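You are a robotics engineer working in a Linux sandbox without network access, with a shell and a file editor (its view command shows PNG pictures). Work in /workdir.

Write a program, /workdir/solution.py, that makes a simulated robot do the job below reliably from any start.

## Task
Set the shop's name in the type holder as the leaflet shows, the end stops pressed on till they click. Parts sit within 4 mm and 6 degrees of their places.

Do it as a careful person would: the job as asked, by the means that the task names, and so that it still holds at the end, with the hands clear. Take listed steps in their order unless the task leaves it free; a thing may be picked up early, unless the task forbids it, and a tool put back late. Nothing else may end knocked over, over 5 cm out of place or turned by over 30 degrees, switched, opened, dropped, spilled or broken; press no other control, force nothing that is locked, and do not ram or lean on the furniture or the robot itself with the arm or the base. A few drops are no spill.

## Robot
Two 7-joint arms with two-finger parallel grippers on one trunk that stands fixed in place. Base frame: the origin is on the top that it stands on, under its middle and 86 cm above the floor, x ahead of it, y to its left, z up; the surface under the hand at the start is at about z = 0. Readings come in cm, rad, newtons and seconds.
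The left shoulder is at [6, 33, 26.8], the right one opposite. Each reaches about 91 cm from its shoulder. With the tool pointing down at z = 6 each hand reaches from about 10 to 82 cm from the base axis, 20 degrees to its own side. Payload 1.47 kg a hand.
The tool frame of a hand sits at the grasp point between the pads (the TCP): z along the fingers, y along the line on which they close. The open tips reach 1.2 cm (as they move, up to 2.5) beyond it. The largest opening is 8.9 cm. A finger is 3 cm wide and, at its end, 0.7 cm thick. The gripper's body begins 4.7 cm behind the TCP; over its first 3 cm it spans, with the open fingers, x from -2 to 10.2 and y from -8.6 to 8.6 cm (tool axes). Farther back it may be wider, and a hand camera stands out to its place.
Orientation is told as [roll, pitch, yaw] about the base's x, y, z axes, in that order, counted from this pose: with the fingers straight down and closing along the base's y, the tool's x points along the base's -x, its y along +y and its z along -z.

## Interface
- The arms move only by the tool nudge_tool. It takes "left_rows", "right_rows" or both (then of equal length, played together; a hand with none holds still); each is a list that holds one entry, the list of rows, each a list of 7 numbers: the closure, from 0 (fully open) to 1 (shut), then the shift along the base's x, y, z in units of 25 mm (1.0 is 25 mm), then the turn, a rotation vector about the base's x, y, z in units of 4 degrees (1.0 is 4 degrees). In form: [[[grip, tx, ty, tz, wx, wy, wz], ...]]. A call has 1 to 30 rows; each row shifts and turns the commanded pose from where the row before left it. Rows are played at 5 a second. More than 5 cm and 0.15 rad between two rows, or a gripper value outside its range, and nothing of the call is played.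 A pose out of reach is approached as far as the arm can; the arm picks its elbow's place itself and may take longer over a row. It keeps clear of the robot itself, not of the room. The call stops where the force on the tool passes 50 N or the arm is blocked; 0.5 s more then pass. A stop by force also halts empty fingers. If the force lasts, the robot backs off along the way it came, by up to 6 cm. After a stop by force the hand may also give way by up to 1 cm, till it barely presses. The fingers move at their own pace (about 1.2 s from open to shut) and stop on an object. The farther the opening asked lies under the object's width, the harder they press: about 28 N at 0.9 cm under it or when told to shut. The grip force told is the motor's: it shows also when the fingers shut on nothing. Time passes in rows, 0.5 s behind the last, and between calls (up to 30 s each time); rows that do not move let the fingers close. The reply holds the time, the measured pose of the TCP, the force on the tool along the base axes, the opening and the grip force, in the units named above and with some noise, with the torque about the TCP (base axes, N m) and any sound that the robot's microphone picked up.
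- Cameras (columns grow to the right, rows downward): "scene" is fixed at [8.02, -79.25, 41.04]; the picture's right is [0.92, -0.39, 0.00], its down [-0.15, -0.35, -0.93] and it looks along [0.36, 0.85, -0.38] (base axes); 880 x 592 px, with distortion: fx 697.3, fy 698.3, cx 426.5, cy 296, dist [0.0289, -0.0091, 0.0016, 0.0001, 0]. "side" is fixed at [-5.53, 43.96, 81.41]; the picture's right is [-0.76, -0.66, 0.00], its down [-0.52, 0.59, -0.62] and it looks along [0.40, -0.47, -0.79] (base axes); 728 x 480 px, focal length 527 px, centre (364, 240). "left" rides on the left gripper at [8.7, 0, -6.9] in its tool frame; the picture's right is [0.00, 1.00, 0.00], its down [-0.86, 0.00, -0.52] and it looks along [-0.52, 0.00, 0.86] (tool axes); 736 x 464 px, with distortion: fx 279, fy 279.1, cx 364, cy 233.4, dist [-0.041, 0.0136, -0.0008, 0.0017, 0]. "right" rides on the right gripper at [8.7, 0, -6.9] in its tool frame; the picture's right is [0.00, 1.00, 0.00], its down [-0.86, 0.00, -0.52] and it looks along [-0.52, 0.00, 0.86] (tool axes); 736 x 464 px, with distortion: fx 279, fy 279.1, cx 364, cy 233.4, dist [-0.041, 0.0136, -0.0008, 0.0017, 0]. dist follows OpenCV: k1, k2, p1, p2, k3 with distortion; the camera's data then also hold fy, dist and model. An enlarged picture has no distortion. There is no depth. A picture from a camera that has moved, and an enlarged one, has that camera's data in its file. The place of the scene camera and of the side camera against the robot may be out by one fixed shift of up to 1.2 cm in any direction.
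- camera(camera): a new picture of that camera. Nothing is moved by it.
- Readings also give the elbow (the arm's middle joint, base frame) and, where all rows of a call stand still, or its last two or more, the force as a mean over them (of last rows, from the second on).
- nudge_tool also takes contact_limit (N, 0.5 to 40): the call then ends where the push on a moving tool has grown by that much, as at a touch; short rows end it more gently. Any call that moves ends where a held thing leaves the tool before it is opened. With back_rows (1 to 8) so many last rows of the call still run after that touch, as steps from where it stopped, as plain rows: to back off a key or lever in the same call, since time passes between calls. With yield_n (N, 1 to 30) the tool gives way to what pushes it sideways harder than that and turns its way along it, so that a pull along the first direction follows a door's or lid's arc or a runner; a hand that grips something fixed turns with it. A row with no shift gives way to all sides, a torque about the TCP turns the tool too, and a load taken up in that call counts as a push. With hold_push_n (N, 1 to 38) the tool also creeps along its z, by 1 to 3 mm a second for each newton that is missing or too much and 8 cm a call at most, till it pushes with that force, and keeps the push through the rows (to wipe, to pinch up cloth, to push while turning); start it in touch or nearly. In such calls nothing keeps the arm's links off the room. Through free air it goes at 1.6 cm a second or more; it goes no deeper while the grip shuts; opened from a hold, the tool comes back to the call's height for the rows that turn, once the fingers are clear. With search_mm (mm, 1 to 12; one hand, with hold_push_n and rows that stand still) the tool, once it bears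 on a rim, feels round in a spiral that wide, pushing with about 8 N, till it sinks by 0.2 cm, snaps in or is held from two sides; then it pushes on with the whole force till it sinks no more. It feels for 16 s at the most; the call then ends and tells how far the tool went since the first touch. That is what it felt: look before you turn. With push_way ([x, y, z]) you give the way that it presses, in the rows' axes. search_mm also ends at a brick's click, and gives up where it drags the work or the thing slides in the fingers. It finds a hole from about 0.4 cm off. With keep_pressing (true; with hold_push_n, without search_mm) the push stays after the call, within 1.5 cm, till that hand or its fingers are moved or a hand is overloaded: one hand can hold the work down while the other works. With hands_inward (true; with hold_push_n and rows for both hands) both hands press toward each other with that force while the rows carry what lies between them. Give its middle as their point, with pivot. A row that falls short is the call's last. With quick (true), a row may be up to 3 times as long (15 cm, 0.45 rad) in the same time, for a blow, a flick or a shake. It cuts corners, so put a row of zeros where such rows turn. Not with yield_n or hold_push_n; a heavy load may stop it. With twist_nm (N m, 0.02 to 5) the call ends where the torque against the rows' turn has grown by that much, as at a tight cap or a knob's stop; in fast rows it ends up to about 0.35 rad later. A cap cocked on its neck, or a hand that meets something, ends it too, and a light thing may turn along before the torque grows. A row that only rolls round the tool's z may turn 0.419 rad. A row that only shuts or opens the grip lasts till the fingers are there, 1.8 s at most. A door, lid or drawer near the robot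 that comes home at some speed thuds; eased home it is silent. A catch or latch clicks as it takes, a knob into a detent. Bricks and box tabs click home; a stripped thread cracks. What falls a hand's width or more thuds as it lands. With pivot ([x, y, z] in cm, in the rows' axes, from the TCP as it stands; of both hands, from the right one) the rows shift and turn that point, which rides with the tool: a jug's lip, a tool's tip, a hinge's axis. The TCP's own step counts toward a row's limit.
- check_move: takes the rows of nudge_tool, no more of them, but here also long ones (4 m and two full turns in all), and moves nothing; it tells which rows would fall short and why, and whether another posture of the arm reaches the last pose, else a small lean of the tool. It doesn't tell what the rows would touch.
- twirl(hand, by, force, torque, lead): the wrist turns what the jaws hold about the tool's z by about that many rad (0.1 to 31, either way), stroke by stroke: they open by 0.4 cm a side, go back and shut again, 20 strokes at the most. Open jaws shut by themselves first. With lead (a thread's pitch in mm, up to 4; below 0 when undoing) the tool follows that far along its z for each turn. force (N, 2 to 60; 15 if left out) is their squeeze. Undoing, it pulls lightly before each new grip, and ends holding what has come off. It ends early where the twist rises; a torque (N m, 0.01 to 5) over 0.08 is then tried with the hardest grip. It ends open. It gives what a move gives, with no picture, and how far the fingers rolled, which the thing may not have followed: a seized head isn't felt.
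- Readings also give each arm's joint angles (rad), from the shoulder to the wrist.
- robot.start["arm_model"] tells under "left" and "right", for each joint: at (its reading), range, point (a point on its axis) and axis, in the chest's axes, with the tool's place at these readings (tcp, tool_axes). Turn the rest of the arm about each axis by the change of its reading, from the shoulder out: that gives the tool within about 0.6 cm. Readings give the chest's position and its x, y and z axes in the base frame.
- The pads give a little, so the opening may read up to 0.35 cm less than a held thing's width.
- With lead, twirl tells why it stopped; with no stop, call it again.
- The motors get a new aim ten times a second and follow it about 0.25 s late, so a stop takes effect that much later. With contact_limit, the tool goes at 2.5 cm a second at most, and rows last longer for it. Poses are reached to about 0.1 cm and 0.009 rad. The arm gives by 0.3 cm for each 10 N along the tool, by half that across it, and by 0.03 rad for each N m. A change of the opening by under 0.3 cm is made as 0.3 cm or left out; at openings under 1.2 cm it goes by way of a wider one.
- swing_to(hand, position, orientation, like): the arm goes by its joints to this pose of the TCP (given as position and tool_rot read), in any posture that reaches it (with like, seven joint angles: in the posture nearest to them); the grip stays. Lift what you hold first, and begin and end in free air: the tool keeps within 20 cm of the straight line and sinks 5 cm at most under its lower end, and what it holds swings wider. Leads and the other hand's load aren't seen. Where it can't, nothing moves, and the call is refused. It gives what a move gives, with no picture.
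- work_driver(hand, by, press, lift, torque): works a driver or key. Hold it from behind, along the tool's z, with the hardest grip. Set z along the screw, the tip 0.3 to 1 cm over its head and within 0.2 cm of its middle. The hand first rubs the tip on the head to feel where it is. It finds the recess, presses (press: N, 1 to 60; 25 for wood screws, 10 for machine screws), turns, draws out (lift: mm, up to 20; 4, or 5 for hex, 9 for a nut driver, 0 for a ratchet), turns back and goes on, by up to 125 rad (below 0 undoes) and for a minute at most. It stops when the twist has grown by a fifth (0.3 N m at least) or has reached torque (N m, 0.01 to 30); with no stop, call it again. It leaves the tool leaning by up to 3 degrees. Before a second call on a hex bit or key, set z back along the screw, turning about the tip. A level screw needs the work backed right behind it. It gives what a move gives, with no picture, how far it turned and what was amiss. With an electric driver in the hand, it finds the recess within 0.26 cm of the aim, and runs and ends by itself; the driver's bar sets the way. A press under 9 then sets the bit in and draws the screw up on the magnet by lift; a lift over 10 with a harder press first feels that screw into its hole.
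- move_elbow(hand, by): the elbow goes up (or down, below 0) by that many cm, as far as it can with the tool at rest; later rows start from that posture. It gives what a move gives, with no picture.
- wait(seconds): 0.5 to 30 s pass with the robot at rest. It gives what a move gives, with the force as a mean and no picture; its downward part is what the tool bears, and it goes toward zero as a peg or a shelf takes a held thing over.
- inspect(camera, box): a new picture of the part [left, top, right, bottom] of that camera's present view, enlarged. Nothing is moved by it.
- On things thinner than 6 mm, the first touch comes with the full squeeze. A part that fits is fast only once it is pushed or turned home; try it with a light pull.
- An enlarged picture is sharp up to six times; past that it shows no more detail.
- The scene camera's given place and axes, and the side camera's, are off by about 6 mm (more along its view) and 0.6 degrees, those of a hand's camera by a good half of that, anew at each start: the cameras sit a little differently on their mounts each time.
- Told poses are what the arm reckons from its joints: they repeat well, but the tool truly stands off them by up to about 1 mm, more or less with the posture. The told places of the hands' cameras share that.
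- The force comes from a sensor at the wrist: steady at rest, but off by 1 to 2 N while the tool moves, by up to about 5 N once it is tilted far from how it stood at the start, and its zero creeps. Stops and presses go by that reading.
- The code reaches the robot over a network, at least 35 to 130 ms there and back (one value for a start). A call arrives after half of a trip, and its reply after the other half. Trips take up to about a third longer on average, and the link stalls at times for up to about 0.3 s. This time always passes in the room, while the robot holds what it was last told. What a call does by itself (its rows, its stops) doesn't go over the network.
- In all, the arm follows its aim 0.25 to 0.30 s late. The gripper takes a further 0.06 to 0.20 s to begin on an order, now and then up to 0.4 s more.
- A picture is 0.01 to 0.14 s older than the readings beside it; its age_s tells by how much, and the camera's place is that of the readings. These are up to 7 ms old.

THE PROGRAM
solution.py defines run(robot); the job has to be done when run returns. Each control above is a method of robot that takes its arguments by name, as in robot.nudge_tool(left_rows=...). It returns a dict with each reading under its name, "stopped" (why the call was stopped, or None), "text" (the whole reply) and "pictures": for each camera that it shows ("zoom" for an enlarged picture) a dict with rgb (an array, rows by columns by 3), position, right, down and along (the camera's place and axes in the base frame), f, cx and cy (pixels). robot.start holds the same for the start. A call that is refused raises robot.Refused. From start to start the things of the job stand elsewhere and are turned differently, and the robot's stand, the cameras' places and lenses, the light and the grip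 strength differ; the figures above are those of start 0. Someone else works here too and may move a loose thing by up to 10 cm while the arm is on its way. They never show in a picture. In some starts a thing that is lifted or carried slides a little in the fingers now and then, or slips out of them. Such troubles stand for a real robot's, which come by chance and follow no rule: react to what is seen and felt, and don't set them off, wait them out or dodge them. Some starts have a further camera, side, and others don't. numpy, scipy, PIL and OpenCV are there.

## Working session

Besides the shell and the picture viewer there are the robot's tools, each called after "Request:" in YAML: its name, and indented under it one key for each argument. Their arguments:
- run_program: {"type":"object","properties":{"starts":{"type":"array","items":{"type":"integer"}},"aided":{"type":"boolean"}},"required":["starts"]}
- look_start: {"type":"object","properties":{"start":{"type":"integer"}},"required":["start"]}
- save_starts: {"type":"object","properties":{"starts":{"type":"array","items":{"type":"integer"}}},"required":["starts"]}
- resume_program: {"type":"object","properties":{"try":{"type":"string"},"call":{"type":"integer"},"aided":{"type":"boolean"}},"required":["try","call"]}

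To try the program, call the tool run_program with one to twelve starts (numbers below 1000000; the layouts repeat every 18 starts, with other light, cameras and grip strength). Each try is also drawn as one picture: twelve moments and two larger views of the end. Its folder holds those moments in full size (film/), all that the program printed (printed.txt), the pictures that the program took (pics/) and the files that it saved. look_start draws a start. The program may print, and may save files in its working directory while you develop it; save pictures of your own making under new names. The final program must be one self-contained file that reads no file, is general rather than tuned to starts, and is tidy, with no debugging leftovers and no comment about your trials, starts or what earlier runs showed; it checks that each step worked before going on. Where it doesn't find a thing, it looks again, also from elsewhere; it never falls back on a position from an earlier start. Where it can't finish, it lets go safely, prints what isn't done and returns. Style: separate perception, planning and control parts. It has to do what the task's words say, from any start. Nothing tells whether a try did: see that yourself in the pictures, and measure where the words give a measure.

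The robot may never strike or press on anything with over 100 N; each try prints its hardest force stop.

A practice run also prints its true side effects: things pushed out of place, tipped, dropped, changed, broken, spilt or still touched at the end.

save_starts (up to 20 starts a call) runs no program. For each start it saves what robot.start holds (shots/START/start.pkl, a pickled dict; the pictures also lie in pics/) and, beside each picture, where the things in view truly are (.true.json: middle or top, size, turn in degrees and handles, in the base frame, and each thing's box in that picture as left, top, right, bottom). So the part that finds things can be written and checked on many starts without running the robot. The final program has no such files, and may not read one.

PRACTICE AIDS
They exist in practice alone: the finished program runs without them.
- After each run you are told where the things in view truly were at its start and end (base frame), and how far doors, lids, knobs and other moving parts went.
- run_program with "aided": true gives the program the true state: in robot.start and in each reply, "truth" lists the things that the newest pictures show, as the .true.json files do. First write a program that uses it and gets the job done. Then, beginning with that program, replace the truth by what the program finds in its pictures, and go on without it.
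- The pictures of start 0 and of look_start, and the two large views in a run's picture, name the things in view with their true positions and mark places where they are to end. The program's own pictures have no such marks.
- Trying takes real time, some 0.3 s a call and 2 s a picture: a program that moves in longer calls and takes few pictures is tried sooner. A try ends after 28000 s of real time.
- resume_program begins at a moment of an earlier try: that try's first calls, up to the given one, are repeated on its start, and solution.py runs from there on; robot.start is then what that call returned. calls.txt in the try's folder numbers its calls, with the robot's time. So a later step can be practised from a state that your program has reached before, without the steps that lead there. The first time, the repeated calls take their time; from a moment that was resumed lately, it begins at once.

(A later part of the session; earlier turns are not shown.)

```bash
cd /workdir && wc -l src/*.py && cat build.sh && cat src/a_geometry.py src/b_facts.py
```

```text
   147 src/a_geometry.py
    94 src/b_facts.py
   192 src/c_view.py
    36 src/d_colour.py
   147 src/e_holder.py
   273 src/f_pieces.py
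   165 src/g_bench.py
   118 src/h_arm.py
   126 src/i_space.py
    37 src/j_views.py
   252 src/k_moves.py
   116 src/m_rig.py
    77 src/n_travel.py
   203 src/p_scout.py
   221 src/q_handling.py
    95 src/r_job.py
     4 src/z_run.py
  2303 total
#!/bin/bash
# build.sh [final | path/to/job_NNNN.pkl]
cd /workdir
if [ "$1" = final ]; then cat src/[a-z]_*.py > solution.py
else
  cat src/[a-y]_*.py exp/dev.py > solution.py
  python3 - "$1" >> solution.py <<'P'
import sys,base64,zlib,re
f=sys.argv[1]
print('RESUME=None' if not f else 'RESUME=(%d,%r)'%(int(re.search(r'job_(\d+)',f)[1]),base64.b64encode(zlib.compress(open(f,'rb').read())).decode()))
P
fi
python3 -c "import ast;ast.parse(open('solution.py').read())" && wc -l solution.py
import dataclasses
import functools
import itertools
import math

import cv2
import numpy as np
from scipy.optimize import least_squares
from scipy.spatial.transform import Rotation

# --------------------------------------------------------------------------
# Geometry (cm, rad)
# --------------------------------------------------------------------------

EX, EY, EZ = np.eye(3)
HANDS = ("left", "right")
OTHER = {"left": "right", "right": "left"}
SIDE = {"left": 1, "right": -1}
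TOOL_DOWN = np.diag([-1.0, 1.0, -1.0])
CORNERS = np.array(list(itertools.product((-1.0, 1.0), repeat=3)))


def unit(v):
    return np.asarray(v, float) / np.linalg.norm(v)


def unit_rows(vectors):
    return vectors / np.linalg.norm(vectors, axis=-1, keepdims=True)


def turn(vector):
    """Rotation matrix of a rotation vector."""
    return cv2.Rodrigues(np.asarray(vector, float))[0]


def turn_vector(matrix):
    return Rotation.from_matrix(matrix).as_rotvec()


def yaw(angle):
    return turn(EZ * angle)


class Pose:
    """A rigid transform: axes (columns of rot) and origin."""

    def __init__(self, rot=None, pos=(0.0, 0.0, 0.0)):
        self.rot = np.eye(3) if rot is None else np.asarray(rot, float)
        self.pos = np.asarray(pos, float)

    def __matmul__(self, other):
        return Pose(self.rot @ other.rot, self.rot @ other.pos + self.pos)

    def inv(self):
        return Pose(self.rot.T, -self.rot.T @ self.pos)

    def out(self, points):
        """Local points in the parent frame."""
        return np.asarray(points, float) @ self.rot.T + self.pos

    def into(self, points):
        """Parent points in the local frame."""
        return (np.asarray(points, float) - self.pos) @ self.rot

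    def shifted(self, step):
        return Pose(self.rot, self.pos + step)

    def nudged(self, step):
        """Shifted by step[:3] and turned about its origin by step[3:6], in parent axes."""
        return Pose(turn(step[3:6]) @ self.rot, self.pos + step[:3])

    def step_to(self, other):
        return np.r_[other.pos - self.pos, turn_vector(other.rot @ self.rot.T)]


def flat_pose(x, y, angle, z=0.0):
    return Pose(yaw(angle), (x, y, z))


def heading(pose):
    return math.atan2(pose.rot[1, 0], pose.rot[0, 0])


class Boxes:
    """Oriented boxes, given as (pose, half sizes)."""

    def __init__(self, items):
        self.rot = np.array([pose.rot for pose, _ in items])
        self.pos = np.array([pose.pos for pose, _ in items])
        self.half = np.array([half for _, half in items], float)

    def distances(self, points):
        """Signed distance of each point from each box."""
        local = np.einsum("...mi,mij->...mj", points[..., None, :] - self.pos, self.rot, optimize=True)
        return box_distance(local, self.half)

    def gaps(self, rots, places, centres, halves, enough=3.0):
        """For each frame (rots, places), the least gap between these boxes and boxes fixed in that frame."""
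        placed = np.einsum("nij,kj->nki", rots, centres) + places[:, None]
        near = self.distances(placed) - np.linalg.norm(halves, axis=1)[:, None] < enough
        frame, own, other = np.nonzero(near)
        relative = np.swapaxes(rots[frame], 1, 2) @ self.rot[other]
        offset = np.einsum("pi,pij->pj", self.pos[other] - placed[frame, own], rots[frame])
        theirs, mine = np.swapaxes(relative, 1, 2), np.broadcast_to(np.eye(3), relative.shape)
        crossed = np.cross(mine[:, :, None], theirs[:, None]).reshape(-1, 9, 3) + 1e-6
        axes = np.concatenate([mine, theirs, crossed / np.linalg.norm(crossed, axis=2, keepdims=True)], 1)
        apart = (np.abs(axes @ offset[..., None]) - np.abs(axes) @ halves[own, :, None]
                 - np.abs(axes @ relative) @ self.half[other, :, None])
        gaps = np.full(len(rots), enough)
        np.minimum.at(gaps, frame, apart.max(axis=(1, 2), initial=-np.inf))
        return gaps

    def hide(self, eye, points):
        """Whether a box stands between the eye and each point."""
        start = np.einsum("mi,mij->mj", eye - self.pos, self.rot)
        way = np.einsum("...i,mij->...mj", points - eye, self.rot, optimize=True) + 1e-9
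        a, b = (-self.half - start) / way, (self.half - start) / way
        enter, leave = np.minimum(a, b).max(-1), np.maximum(a, b).min(-1)
        return np.any((enter < leave) & (enter < 1) & (leave > 0), axis=-1)


def box_distance(local, half):
    outside = np.abs(local) - half
    return np.linalg.norm(np.maximum(outside, 0), axis=-1) + np.minimum(outside.max(-1), 0)


def ball_gaps(centres, radii, balls):
    """For each set of centres, the least gap to the fixed balls."""
    square = (centres ** 2).sum(-1)[..., None] + (balls[:, :3] ** 2).sum(-1) - 2 * centres @ balls[:, :3].T
    return (np.sqrt(np.maximum(square, 0)) - radii[:, None] - balls[:, 3]).min(axis=(1, 2))


def balls_hide(balls, eye, points):
    """Whether a ball stands between the eye and each point."""
    way, offset = points - eye, balls[:, :3] - eye
    length = np.linalg.norm(way, axis=-1, keepdims=True)
    along = way @ offset.T / length
    return np.any((along > 0) & (along < length) & ((offset ** 2).sum(1) - along ** 2 < balls[:, 3] ** 2), axis=-1)


def spheres(capsules):
    """Spheres (x, y, z, radius) that fill capsules (from, to, radius)."""
    out = []
    for a, b, radius in capsules:
        count = int(np.ceil(np.linalg.norm(np.subtract(b, a)) / (0.8 * radius))) + 1
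        out += [(*p, radius) for p in np.linspace(a, b, count)]
    return np.array(out)


# --------------------------------------------------------------------------
# What is known beforehand: the robot's shape, the parts and the leaflet's steps
# --------------------------------------------------------------------------

CAMERA_MOUNT = Pose([[0.0, -0.8563, -0.5164], [1.0, 0.0, 0.0], [0.0, -0.5164, 0.8563]], (8.675, 0.0, -6.89))
FULL_OPENING = 8.89
FINGER_HALF_WIDTH = 1.56
PAD_GIVE = 0.04
# The pitch that a camera's place lacks when it is fitted to the plain outline of the fingers.
FINGER_FIT_BIAS = 0.005

# Capsules (from, to, radius) of the right arm's foot and links, from the shoulder, with the arm straight up.
# The left arm is its mirror image.
LINK_CAPSULES = (
    [((0, 0, -24), (0, 0, -12), 4.9)],
    [((0, 0, -10), (0, 0, 0), 5.0)],
    [((0, 0, 0), (0, 7, 0), 5.0), ((0, 7, 0), (0, 7, 9), 4.6), ((0, 7, 9), (0, 0, 13), 4.6),
     ((0, 0, 13), (0, 0, 19), 4.6)],
    [((0, 0, 21), (5.25, 0, 29.3), 4.6)],
    [((5.25, 0, 29.3), (5.25, -6, 29.3), 4.4), ((5.25, -6, 29.3), (-2.5, 0, 42), 4.2),
     ((-2.5, 0, 42), (-2.5, 0, 46), 4.0)],
    [((-2.5, 0, 48), (-2.5, 0, 52), 4.0), ((-2.5, 0, 52), (-2.5, -6, 57), 3.0),
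     ((-2.5, -6, 57), (-2.5, -4, 63.55), 3.5)],
    [((-2.5, -2, 63.55), (-2.5, 1, 63.55), 3.9), ((-10.1, 0, 63), (-10.1, 0, 70), 4.3)],
)
# The gripper's round parts and its camera, in tool axes.
HAND_CAPSULES = [((0, 0, -15), (0, 0, -10), 4.0), ((4, 0, -12), (8.7, 0, -7.5), 1.2),
                 ((8.8, -0.6, -7.4), (8.8, 0.6, -7.4), 1.8)]
MAST_CAPSULES = [((0, 0, 0), (0, 0, 6), 4.7), ((-4, 0, 8), (5, 0, 8), 3.0), ((0, 0, 8), (-13, 0, 70), 3.0)]
FLANGE_RADIUS = 6.4
# Balls (x, y, z, radius), from a shoulder, round the column out of which the robot keeps its hands.
FOOT_ROOM = np.array([(0, 0, -depth, 6.8 + 0.02 * depth) for depth in range(0, 27, 3)])

HOLDER_HALF = np.array([11.68, 3.03])
HOLDER_FLOOR = 2.2
RAIL_TOP = 3.0
RAIL_Y = (1.09, 1.72)
PIN_X = 8.45
PIN_TOP = 3.2
TRAY_HALF = np.array([11.3, 6.1])
TRAY_FLOOR = 1.0
TRAY_TOP = 1.3
LEAFLET_HALF_WIDTH = 21.0
LEAFLET_LEAN = 0.55

# A piece's own axes: x along the line, y up the letter, z out of its face (a stop: away from its hole).
STOP, DIAMOND = "end stop", "diamond"
BODY_DEPTH = 2.12
RELIEF = 0.2
WIDTHS = {STOP: 2.0, DIAMOND: 1.25, "L": 1.4, "E": 1.58, "T": 1.62, "R": 1.7, "N": 1.78, "V": 1.85, "O": 1.95, "A": 2.05}
STOP_SEAM = 0.26
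STROKE_WIDTH = 0.27
STROKES = {
    DIAMOND: [[(0, 0.47), (0.38, 0), (0, -0.47), (-0.38, 0), (0, 0.47), (0, -0.47)], [(0.1, 0.2), (0.1, -0.2)],
              [(-0.1, 0.2), (-0.1, -0.2)]],
    "L": [[(0.47, 0.76), (0.47, -0.75), (-0.48, -0.75)]],
    "E": [[(-0.53, 0.71), (0.52, 0.71), (0.52, -0.76), (-0.53, -0.76)], [(-0.38, 0), (0.52, 0)]],
    "T": [[(-0.58, 0.73), (0.58, 0.73)], [(0, 0.73), (0, -0.78)]],
    "R": [[(0.62, -0.78), (0.62, 0.72), (-0.1, 0.72), (-0.42, 0.6), (-0.56, 0.33), (-0.42, 0.05), (-0.1, -0.06),
           (0.62, -0.06)], [(0, -0.1), (-0.58, -0.76)]],
    "N": [[(-0.63, 0.76), (-0.63, -0.78), (0.63, 0.76), (0.63, -0.78)]],
    "V": [[(-0.68, 0.77), (0, -0.78), (0.68, 0.77)]],
    "O": [[(0.72 * math.cos(k * math.pi / 12), 0.74 * math.sin(k * math.pi / 12) - 0.02) for k in range(25)]],
    "A": [[(-0.77, -0.77), (0, 0.8), (0.77, -0.77)], [(-0.5, -0.29), (0.5, -0.29)]],
}
SAME_UPSIDE_DOWN = (STOP, DIAMOND, "O", "N")
# The leaflet's line in the order of its steps. It runs along the holder's -x, with the label on the -y side.
LINE = (DIAMOND, "O", "R", "R", "A", "V", "E", "L", DIAMOND)
PIECE_COUNT = 13


def body_half(name):
    return np.array([WIDTHS[name], BODY_DEPTH, 2.0 if name == STOP else 2.1]) / 2


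def finger_tip(opening):
    """How far the tips reach beyond the TCP; the fingers swing on 5.5 cm links."""
    return 5.5 * math.sqrt(1 - ((opening / 2 - 0.9) / 5.5) ** 2) - 3.004


def hand_boxes(opening, inward=0.0):
    """Centres and half sizes of boxes round the fingers and the palm, in tool axes."""
    tip, half = finger_tip(opening), opening / 2
    low, high = [(-2.4, -5.3, -10.0), (-5.5, -2.2, -12.0)], [(2.4, 5.3, -4.7), (-2.5, 2.2, -8.0)]
    knuckle = 5.15 - opening ** 2 / 80
    for near, far, thick, wide in ((0.0, 0.8, 0.95, FINGER_HALF_WIDTH), (0.8, 2.0, 1.5, FINGER_HALF_WIDTH),
                                   (2.0, 4.2, 2.0, FINGER_HALF_WIDTH), (4.2, tip + 5.0, 3.6, FINGER_HALF_WIDTH),
                                   (5.7, tip + 8.5, knuckle, 0.7)):
        for inner, outer in ((half - inward, half + thick), (-half - thick, inward - half)):
            low.append((-wide, inner, tip - far))
            high.append((wide, outer, tip - near))
    return np.add(low, high) / 2, np.subtract(high, low) / 2
```

```bash
cd /workdir && cat src/q_handling.py src/r_job.py src/z_run.py
```

```text
# --------------------------------------------------------------------------
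# Control: handling the pieces
# --------------------------------------------------------------------------

class Handling:
    """Carries out moves. While a piece is in a hand, held is its pose in that tool."""

    # How freely a piece may have shifted and turned: about the base's axes, or across, along and up the fingers' gap.
    ON_BENCH = (1, 1, 0.05, 0.02, 0.02, 0.3)
    SLIDING = (0.005, 0.1, 1, 0.005, 0.003, 0.005)
    SWIVELLING = (0.1, 0.1, 1, 0.005, 0.4, 0.005)

    def __init__(self, rig, bench, travel, scout):
        self.rig, self.bench, self.travel, self.scout = rig, bench, travel, scout
        self.hand = self.piece = self.held = None

    def carry_out(self, move):
        self._pick(move)
        if not self.travel.go(self.hand, move.put_posture, self.piece, self.held):
            raise Setback(f"no way was found for the {self.piece.name}")
        self._look_at_load()
        if move.slot is None:
            self._set_down(move.target)
        else:
            self._insert(move)

    def _pose(self):
        return self.rig.tool(self.hand) @ self.held

    def _check_load(self):
        if not self.rig.holds(self.hand):
            raise Setback(f"the {self.piece.name} slipped out")

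    def _bring(self, pose, stride, limit):
        """Moves the held piece to a pose; tells whether it touched something on the way."""
        stopped = self.rig.move(self.hand, pose @ self.held.inv(), stride, contact_limit=limit)
        self._check_load()
        return bool(stopped)

    def _pick(self, move):
        rig, hand, piece, grasp = self.rig, move.hand, move.piece, move.grasp
        rig.grip(hand, grasp.opening)
        if not self.travel.go(hand, move.pick_posture):
            piece.failed_picks.append(piece.pose @ grasp.pose)
            raise Setback(f"no way was found to the {piece.name}")
        seen = self.scout.refit(hand, piece, 0.4, [self.ON_BENCH])
        if seen is None:
            piece.failed_picks.append(piece.pose @ grasp.pose)
            self.scout.read(piece)
            raise Setback(f"the {piece.name} isn't where it was seen")
        piece.pose = seen
        tool = seen @ grasp.pose
        up = way_out(tool)
        blocked = rig.move(hand, tool.shifted(3.0 * up), 0.5, contact_limit=6) or rig.move(hand, tool, 0.2, contact_limit=4)
        width = None
        if np.linalg.norm(rig.tool(hand).pos - tool.pos) < (0.2 if blocked else 0.3):
            self.held = grasp.pose.inv()
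            self.held.pos[::2] = rig.tool(hand).into(seen.pos)[::2]
            rig.grip(hand, 0.0)
            width = rig.opening(hand) + PAD_GIVE if rig.holds(hand) else None
        fits = width is not None and abs(width - grip_width(piece.name, grasp.axis)) < 0.22
        if fits and not (move.slot and self._held_crosswise(piece, width)):
            self.hand, self.piece = hand, piece
            piece.moves += 1
            piece.failed_picks = []
            rig.shift(hand, HOVER * up, 0.8)
            self._check_load()
            return
        rig.grip(hand, grasp.opening)
        rig.shift(hand, HOVER * up, 0.8)
        if fits:
            piece.pose, piece.turned_by_touch = seen @ Pose(yaw(math.pi / 2)), True
            raise Setback(f"the {piece.name} stands a quarter turn from how it looked")
        piece.failed_picks.append(tool)
        self.scout.read(piece)
        raise Setback(f"the fingers didn't get round the {piece.name}")

    @staticmethod
    def _held_crosswise(piece, width):
        """Whether the grip's width shows that a near-square piece is held by its narrower side."""
        return piece.name in (STOP, "O") and not piece.turned_by_touch and width < BODY_DEPTH - 0.05

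    def _look_at_load(self):
        """Finds how the piece sits between the fingers."""
        tool, piece = self.rig.tool(self.hand), self.piece
        up, closing = way_out(tool), tool.rot[:, 1]
        piece.pose = self._pose()
        seen = self.scout.refit(self.hand, piece, 0.5, [self.SLIDING, self.SWIVELLING],
                                np.column_stack([np.cross(closing, up), closing, up]))
        self._check_load()
        if seen is None:
            raise Setback(f"the {piece.name} sits askew in the fingers")
        self.held = tool.inv() @ seen

    def _let_go(self, room):
        rig, hand = self.rig, self.hand
        self.piece.pose = self._pose()
        rig.grip(hand, rig.opening(hand) + room)
        self.hand = self.piece = self.held = None
        rig.shift(hand, way_out(rig.tool(hand)) * HOVER, 0.8)

    def _set_down(self, target):
        piece = self.piece
        if not self._bring(target.shifted(1.5 * EZ), 0.5, 6):
            self._bring(target.shifted(-0.6 * EZ), 0.12, 3)
        self._let_go(1.6)
        piece.pose = fallen_flat(piece.name, piece.pose)
        self.scout.read(piece)

    def _insert(self, move):
        rig, bench, hand, piece, slot = self.rig, self.bench, self.hand, self.piece, move.slot
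        holder = self.scout.holder_from(hand, move.target.pos)
        target = holder @ bench.holder.inv() @ move.target
        along = holder.rot[:, 0]
        drop = least_drop(self.travel.space(hand, piece), move.target @ self.held.inv())
        if drop is None:
            raise Setback(f"the {piece.name} has slid too far in the fingers")
        gap = 0.0 if piece.name == STOP else min(0.3, bench.room_after(slot) / 2)
        entry = target.shifted(-gap * along)
        self._bring(entry.shifted(2.8 * EZ), 0.5, 6)
        self._bring(entry.shifted((drop or -0.25) * EZ), 0.13, 3)
        if piece.name == STOP:
            self._press_on(target)
        else:
            self._feel_in(move.target.pos[2] + (drop + RAIL_TOP - HOLDER_FLOOR) / 2 + 0.05)
            if gap > 0.12:
                self._close_up(target, along)
            self._let_go(RELEASE_ROOM)
        if piece.pose.pos[2] > move.target.pos[2] + 0.4 and piece.name != STOP:
            self._press_top(hand, target.out(EZ * (piece.half[2] + RELIEF)), (6,))
        piece.slot, piece.pose = slot, move.target
        if not self.scout.sees_set(hand, piece, target):
            name, piece.slot = piece.name, None
            self.scout.read(piece)
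            raise Setback(f"the {name} doesn't show in its place")

    def _feel_in(self, height):
        """Works the held piece down under this height where it has come to bear on a rail or a neighbour."""
        for reach in (2.5, 2, 4):
            if self._pose().pos[2] < height:
                return
            self.rig.press(self.hand, 5, search_mm=reach)
            self._check_load()
        if self._pose().pos[2] > height:
            raise Setback(f"the {self.piece.name} didn't go into the channel")

    def _close_up(self, target, along):
        """Slides the held piece along the channel against its neighbour, more firmly where it stops short."""
        self.rig.shift(self.hand, 0.1 * EZ)
        short = (target.pos - self._pose().pos) @ along
        for limit in (3, 6, 6):
            self._bring(self._pose().shifted((short + 0.5) * along), 0.08, limit)
            short = (target.pos - self._pose().pos) @ along
            if short < 0.1:
                return

    def _press_on(self, target):
        """Feels the held stop onto its pin and presses it till it clicks."""
        rig, hand, piece, clicks = self.rig, self.hand, self.piece, self.rig.clicks
        for reach in (3, 5):
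            rig.press(hand, 9, search_mm=reach)
            self._check_load()
            if rig.clicks > clicks or self._pose().pos[2] < target.pos[2] + 0.55:
                break
        else:
            raise Setback("the end stop didn't find its pin")
        if rig.clicks == clicks:
            rig.press(hand, 16)
        self._let_go(RELEASE_ROOM)
        if rig.clicks == clicks:
            self._press_top(hand, piece.pose.pos + EZ * piece.half[2], (24, 31, 38, 38))
        if rig.clicks == clicks:
            self.scout.read(piece)
            raise Setback("the end stop didn't click")

    def _press_top(self, hand, top, forces):
        """Presses on the top of a piece with the shut fingertips, with each force in turn till it clicks."""
        rig, clicks = self.rig, self.rig.clicks
        rig.grip(hand, 0.0)
        tool = Pose(levelled(rig.tool(hand).rot), top + EZ * finger_tip(0.0))
        if not rig.move(hand, tool.shifted(1.5 * EZ), 0.5, contact_limit=6):
            rig.move(hand, tool.shifted(-0.8 * EZ), 0.12, contact_limit=3)
            for force in forces:
                if rig.clicks == clicks:
                    rig.press(hand, force)
        rig.move(hand, tool.shifted(4.0 * EZ), 0.8)
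        rig.grip(hand, 3.0)

    def put_away(self):
        """After a setback: sets a piece that is still held down on a bare spot, or strikes off a lost one."""
        try:
            if self.piece is not None:
                self._carry_aside()
        finally:
            if self.piece is not None:
                self._give_up_load()

    def _carry_aside(self):
        rig, hand, piece = self.rig, self.hand, self.piece
        if self._pose().pos[2] < 7.0:
            rig.shift(hand, way_out(rig.tool(hand)) * (8.0 - self._pose().pos[2]), 0.8)
        if not rig.holds(hand):
            return
        planner = Planner(hand, self.travel.space(hand, piece), rig.joints(hand), self.bench, piece)
        rot = levelled(self._pose().rot)
        for target, posture in planner.puts(Pose(rot, EZ * rest_height(piece.name, rot)), self.held.inv(), planner.near):
            if self.travel.go(hand, posture, piece, self.held):
                self._set_down(target)
                return

    def _give_up_load(self):
        """Lowers whatever the hand still holds till it touches something, and opens the hand."""
        rig, hand = self.rig, self.hand
        self.bench.strike_off(self.piece)
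        if rig.holds(hand):
            rig.shift(hand, -EZ * self._pose().pos[2], 0.2, contact_limit=3)
            self._let_go(RELEASE_ROOM)
        self.hand = self.piece = self.held = None
        rig.grip(hand, 3.0)


# --------------------------------------------------------------------------
# The job
# --------------------------------------------------------------------------

class Job:
    MOST_SETBACKS = 40
    MOST_SEARCHES = 4
    MOST_MOVES = 10

    def __init__(self, robot):
        self.troubles = (Setback, robot.Refused, ValueError, cv2.error)
        self.rig = Rig(robot)
        self.bench = Bench([arm.shoulder for arm in self.rig.arms.values()])
        self.travel = Travel(self.rig, self.bench)
        self.scout = Scout(self.rig, self.bench, self.travel)
        self.handling = Handling(self.rig, self.bench, self.travel, self.scout)
        self.searches = 0
        self.line_checked = False

    def run(self):
        for _ in range(self.MOST_SETBACKS):
            if self.succeeds(self.work):
                break
            self.succeeds(self.handling.put_away)
        for hand in HANDS:
            any(self.succeeds(self.travel.park, hand) for _ in range(2))
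        missing = [slot.name for slot in self.bench.open_slots()]
        print("Not set: " + ", ".join(missing) + "." if missing else "The name is set and both end stops have clicked.")

    def succeeds(self, action, *arguments):
        try:
            action(*arguments)
        except self.troubles as trouble:
            print(f"Setback: {trouble}.")
            return False
        return True

    def work(self):
        """Carries on from wherever the job stands, till it is done or a piece can't be found."""
        self.prepare()
        while self.searches <= self.MOST_SEARCHES:
            if self.bench.in_doubt:
                self.scout.survey()
            elif self.bench.open_slots():
                self.step(self.bench.open_slots()[0])
            elif not self.line_checked:
                self.line_checked = True
                self.scout.check_line()
            else:
                return

    def prepare(self):
        """Brings both arms to their rests and calibrates their cameras, once."""
        rig, bench = self.rig, self.bench
        bench.leaflet = bench.leaflet or find_leaflet(list(rig.first_views.values()))
        for hand in sorted(HANDS, key=lambda hand: -SIDE[hand] * rig.tool(hand).pos[1]):
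            if hand not in self.travel.rest:
                self.travel.park(hand)
        for hand in HANDS:
            if hand not in self.scout.calibrated:
                self.scout.calibrate(hand)

    def step(self, slot):
        """One look or one move toward filling a slot."""
        piece = self.choose(slot)
        if piece is None:
            self.searches += 1
            if self.searches <= self.MOST_SEARCHES:
                self.scout.survey(afresh=self.searches % 2 == 0)
        elif not piece.sure and piece.readings < 2 + piece.moves + piece.face_up:
            self.scout.read(piece)
        elif move := best_move(self.planners(piece), slot):
            self.handling.carry_out(move)
            self.searches = 0 if move.slot else self.searches
        else:
            self.scout.read(piece)
            raise Setback(f"no way was found to take the {slot.name}")

    def choose(self, slot):
        """The handiest piece with this slot's name; after a vain search, also one whose face hasn't been seen."""
        loose = [piece for piece in self.bench.loose() if piece.name and piece.moves < self.MOST_MOVES]
        named = [piece for piece in loose if piece.name == slot.name]
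        if named:
            return max(named, key=lambda piece: (piece.sure, -len(piece.failed_picks), piece.face_up, piece.moves,
                                                 piece.pose.rot[2, 2]))
        unsure = [piece for piece in loose if not (piece.sure or piece.face_up) and piece.dark == (slot.name == STOP)]
        return min(unsure if self.searches > 1 else [], key=lambda piece: abs(WIDTHS[piece.name] - WIDTHS[slot.name]),
                   default=None)

    def planners(self, piece):
        """The hand on the piece's side comes first, but they take turns where picks keep failing."""
        hands = sorted(HANDS, key=lambda hand: -SIDE[hand] * piece.pose.pos[1], reverse=len(piece.failed_picks) % 4 > 1)
        return [Planner(hand, self.travel.space(hand, piece), self.rig.joints(hand), self.bench, piece) for hand in hands]


def run(robot):
    Job(robot).run()
```

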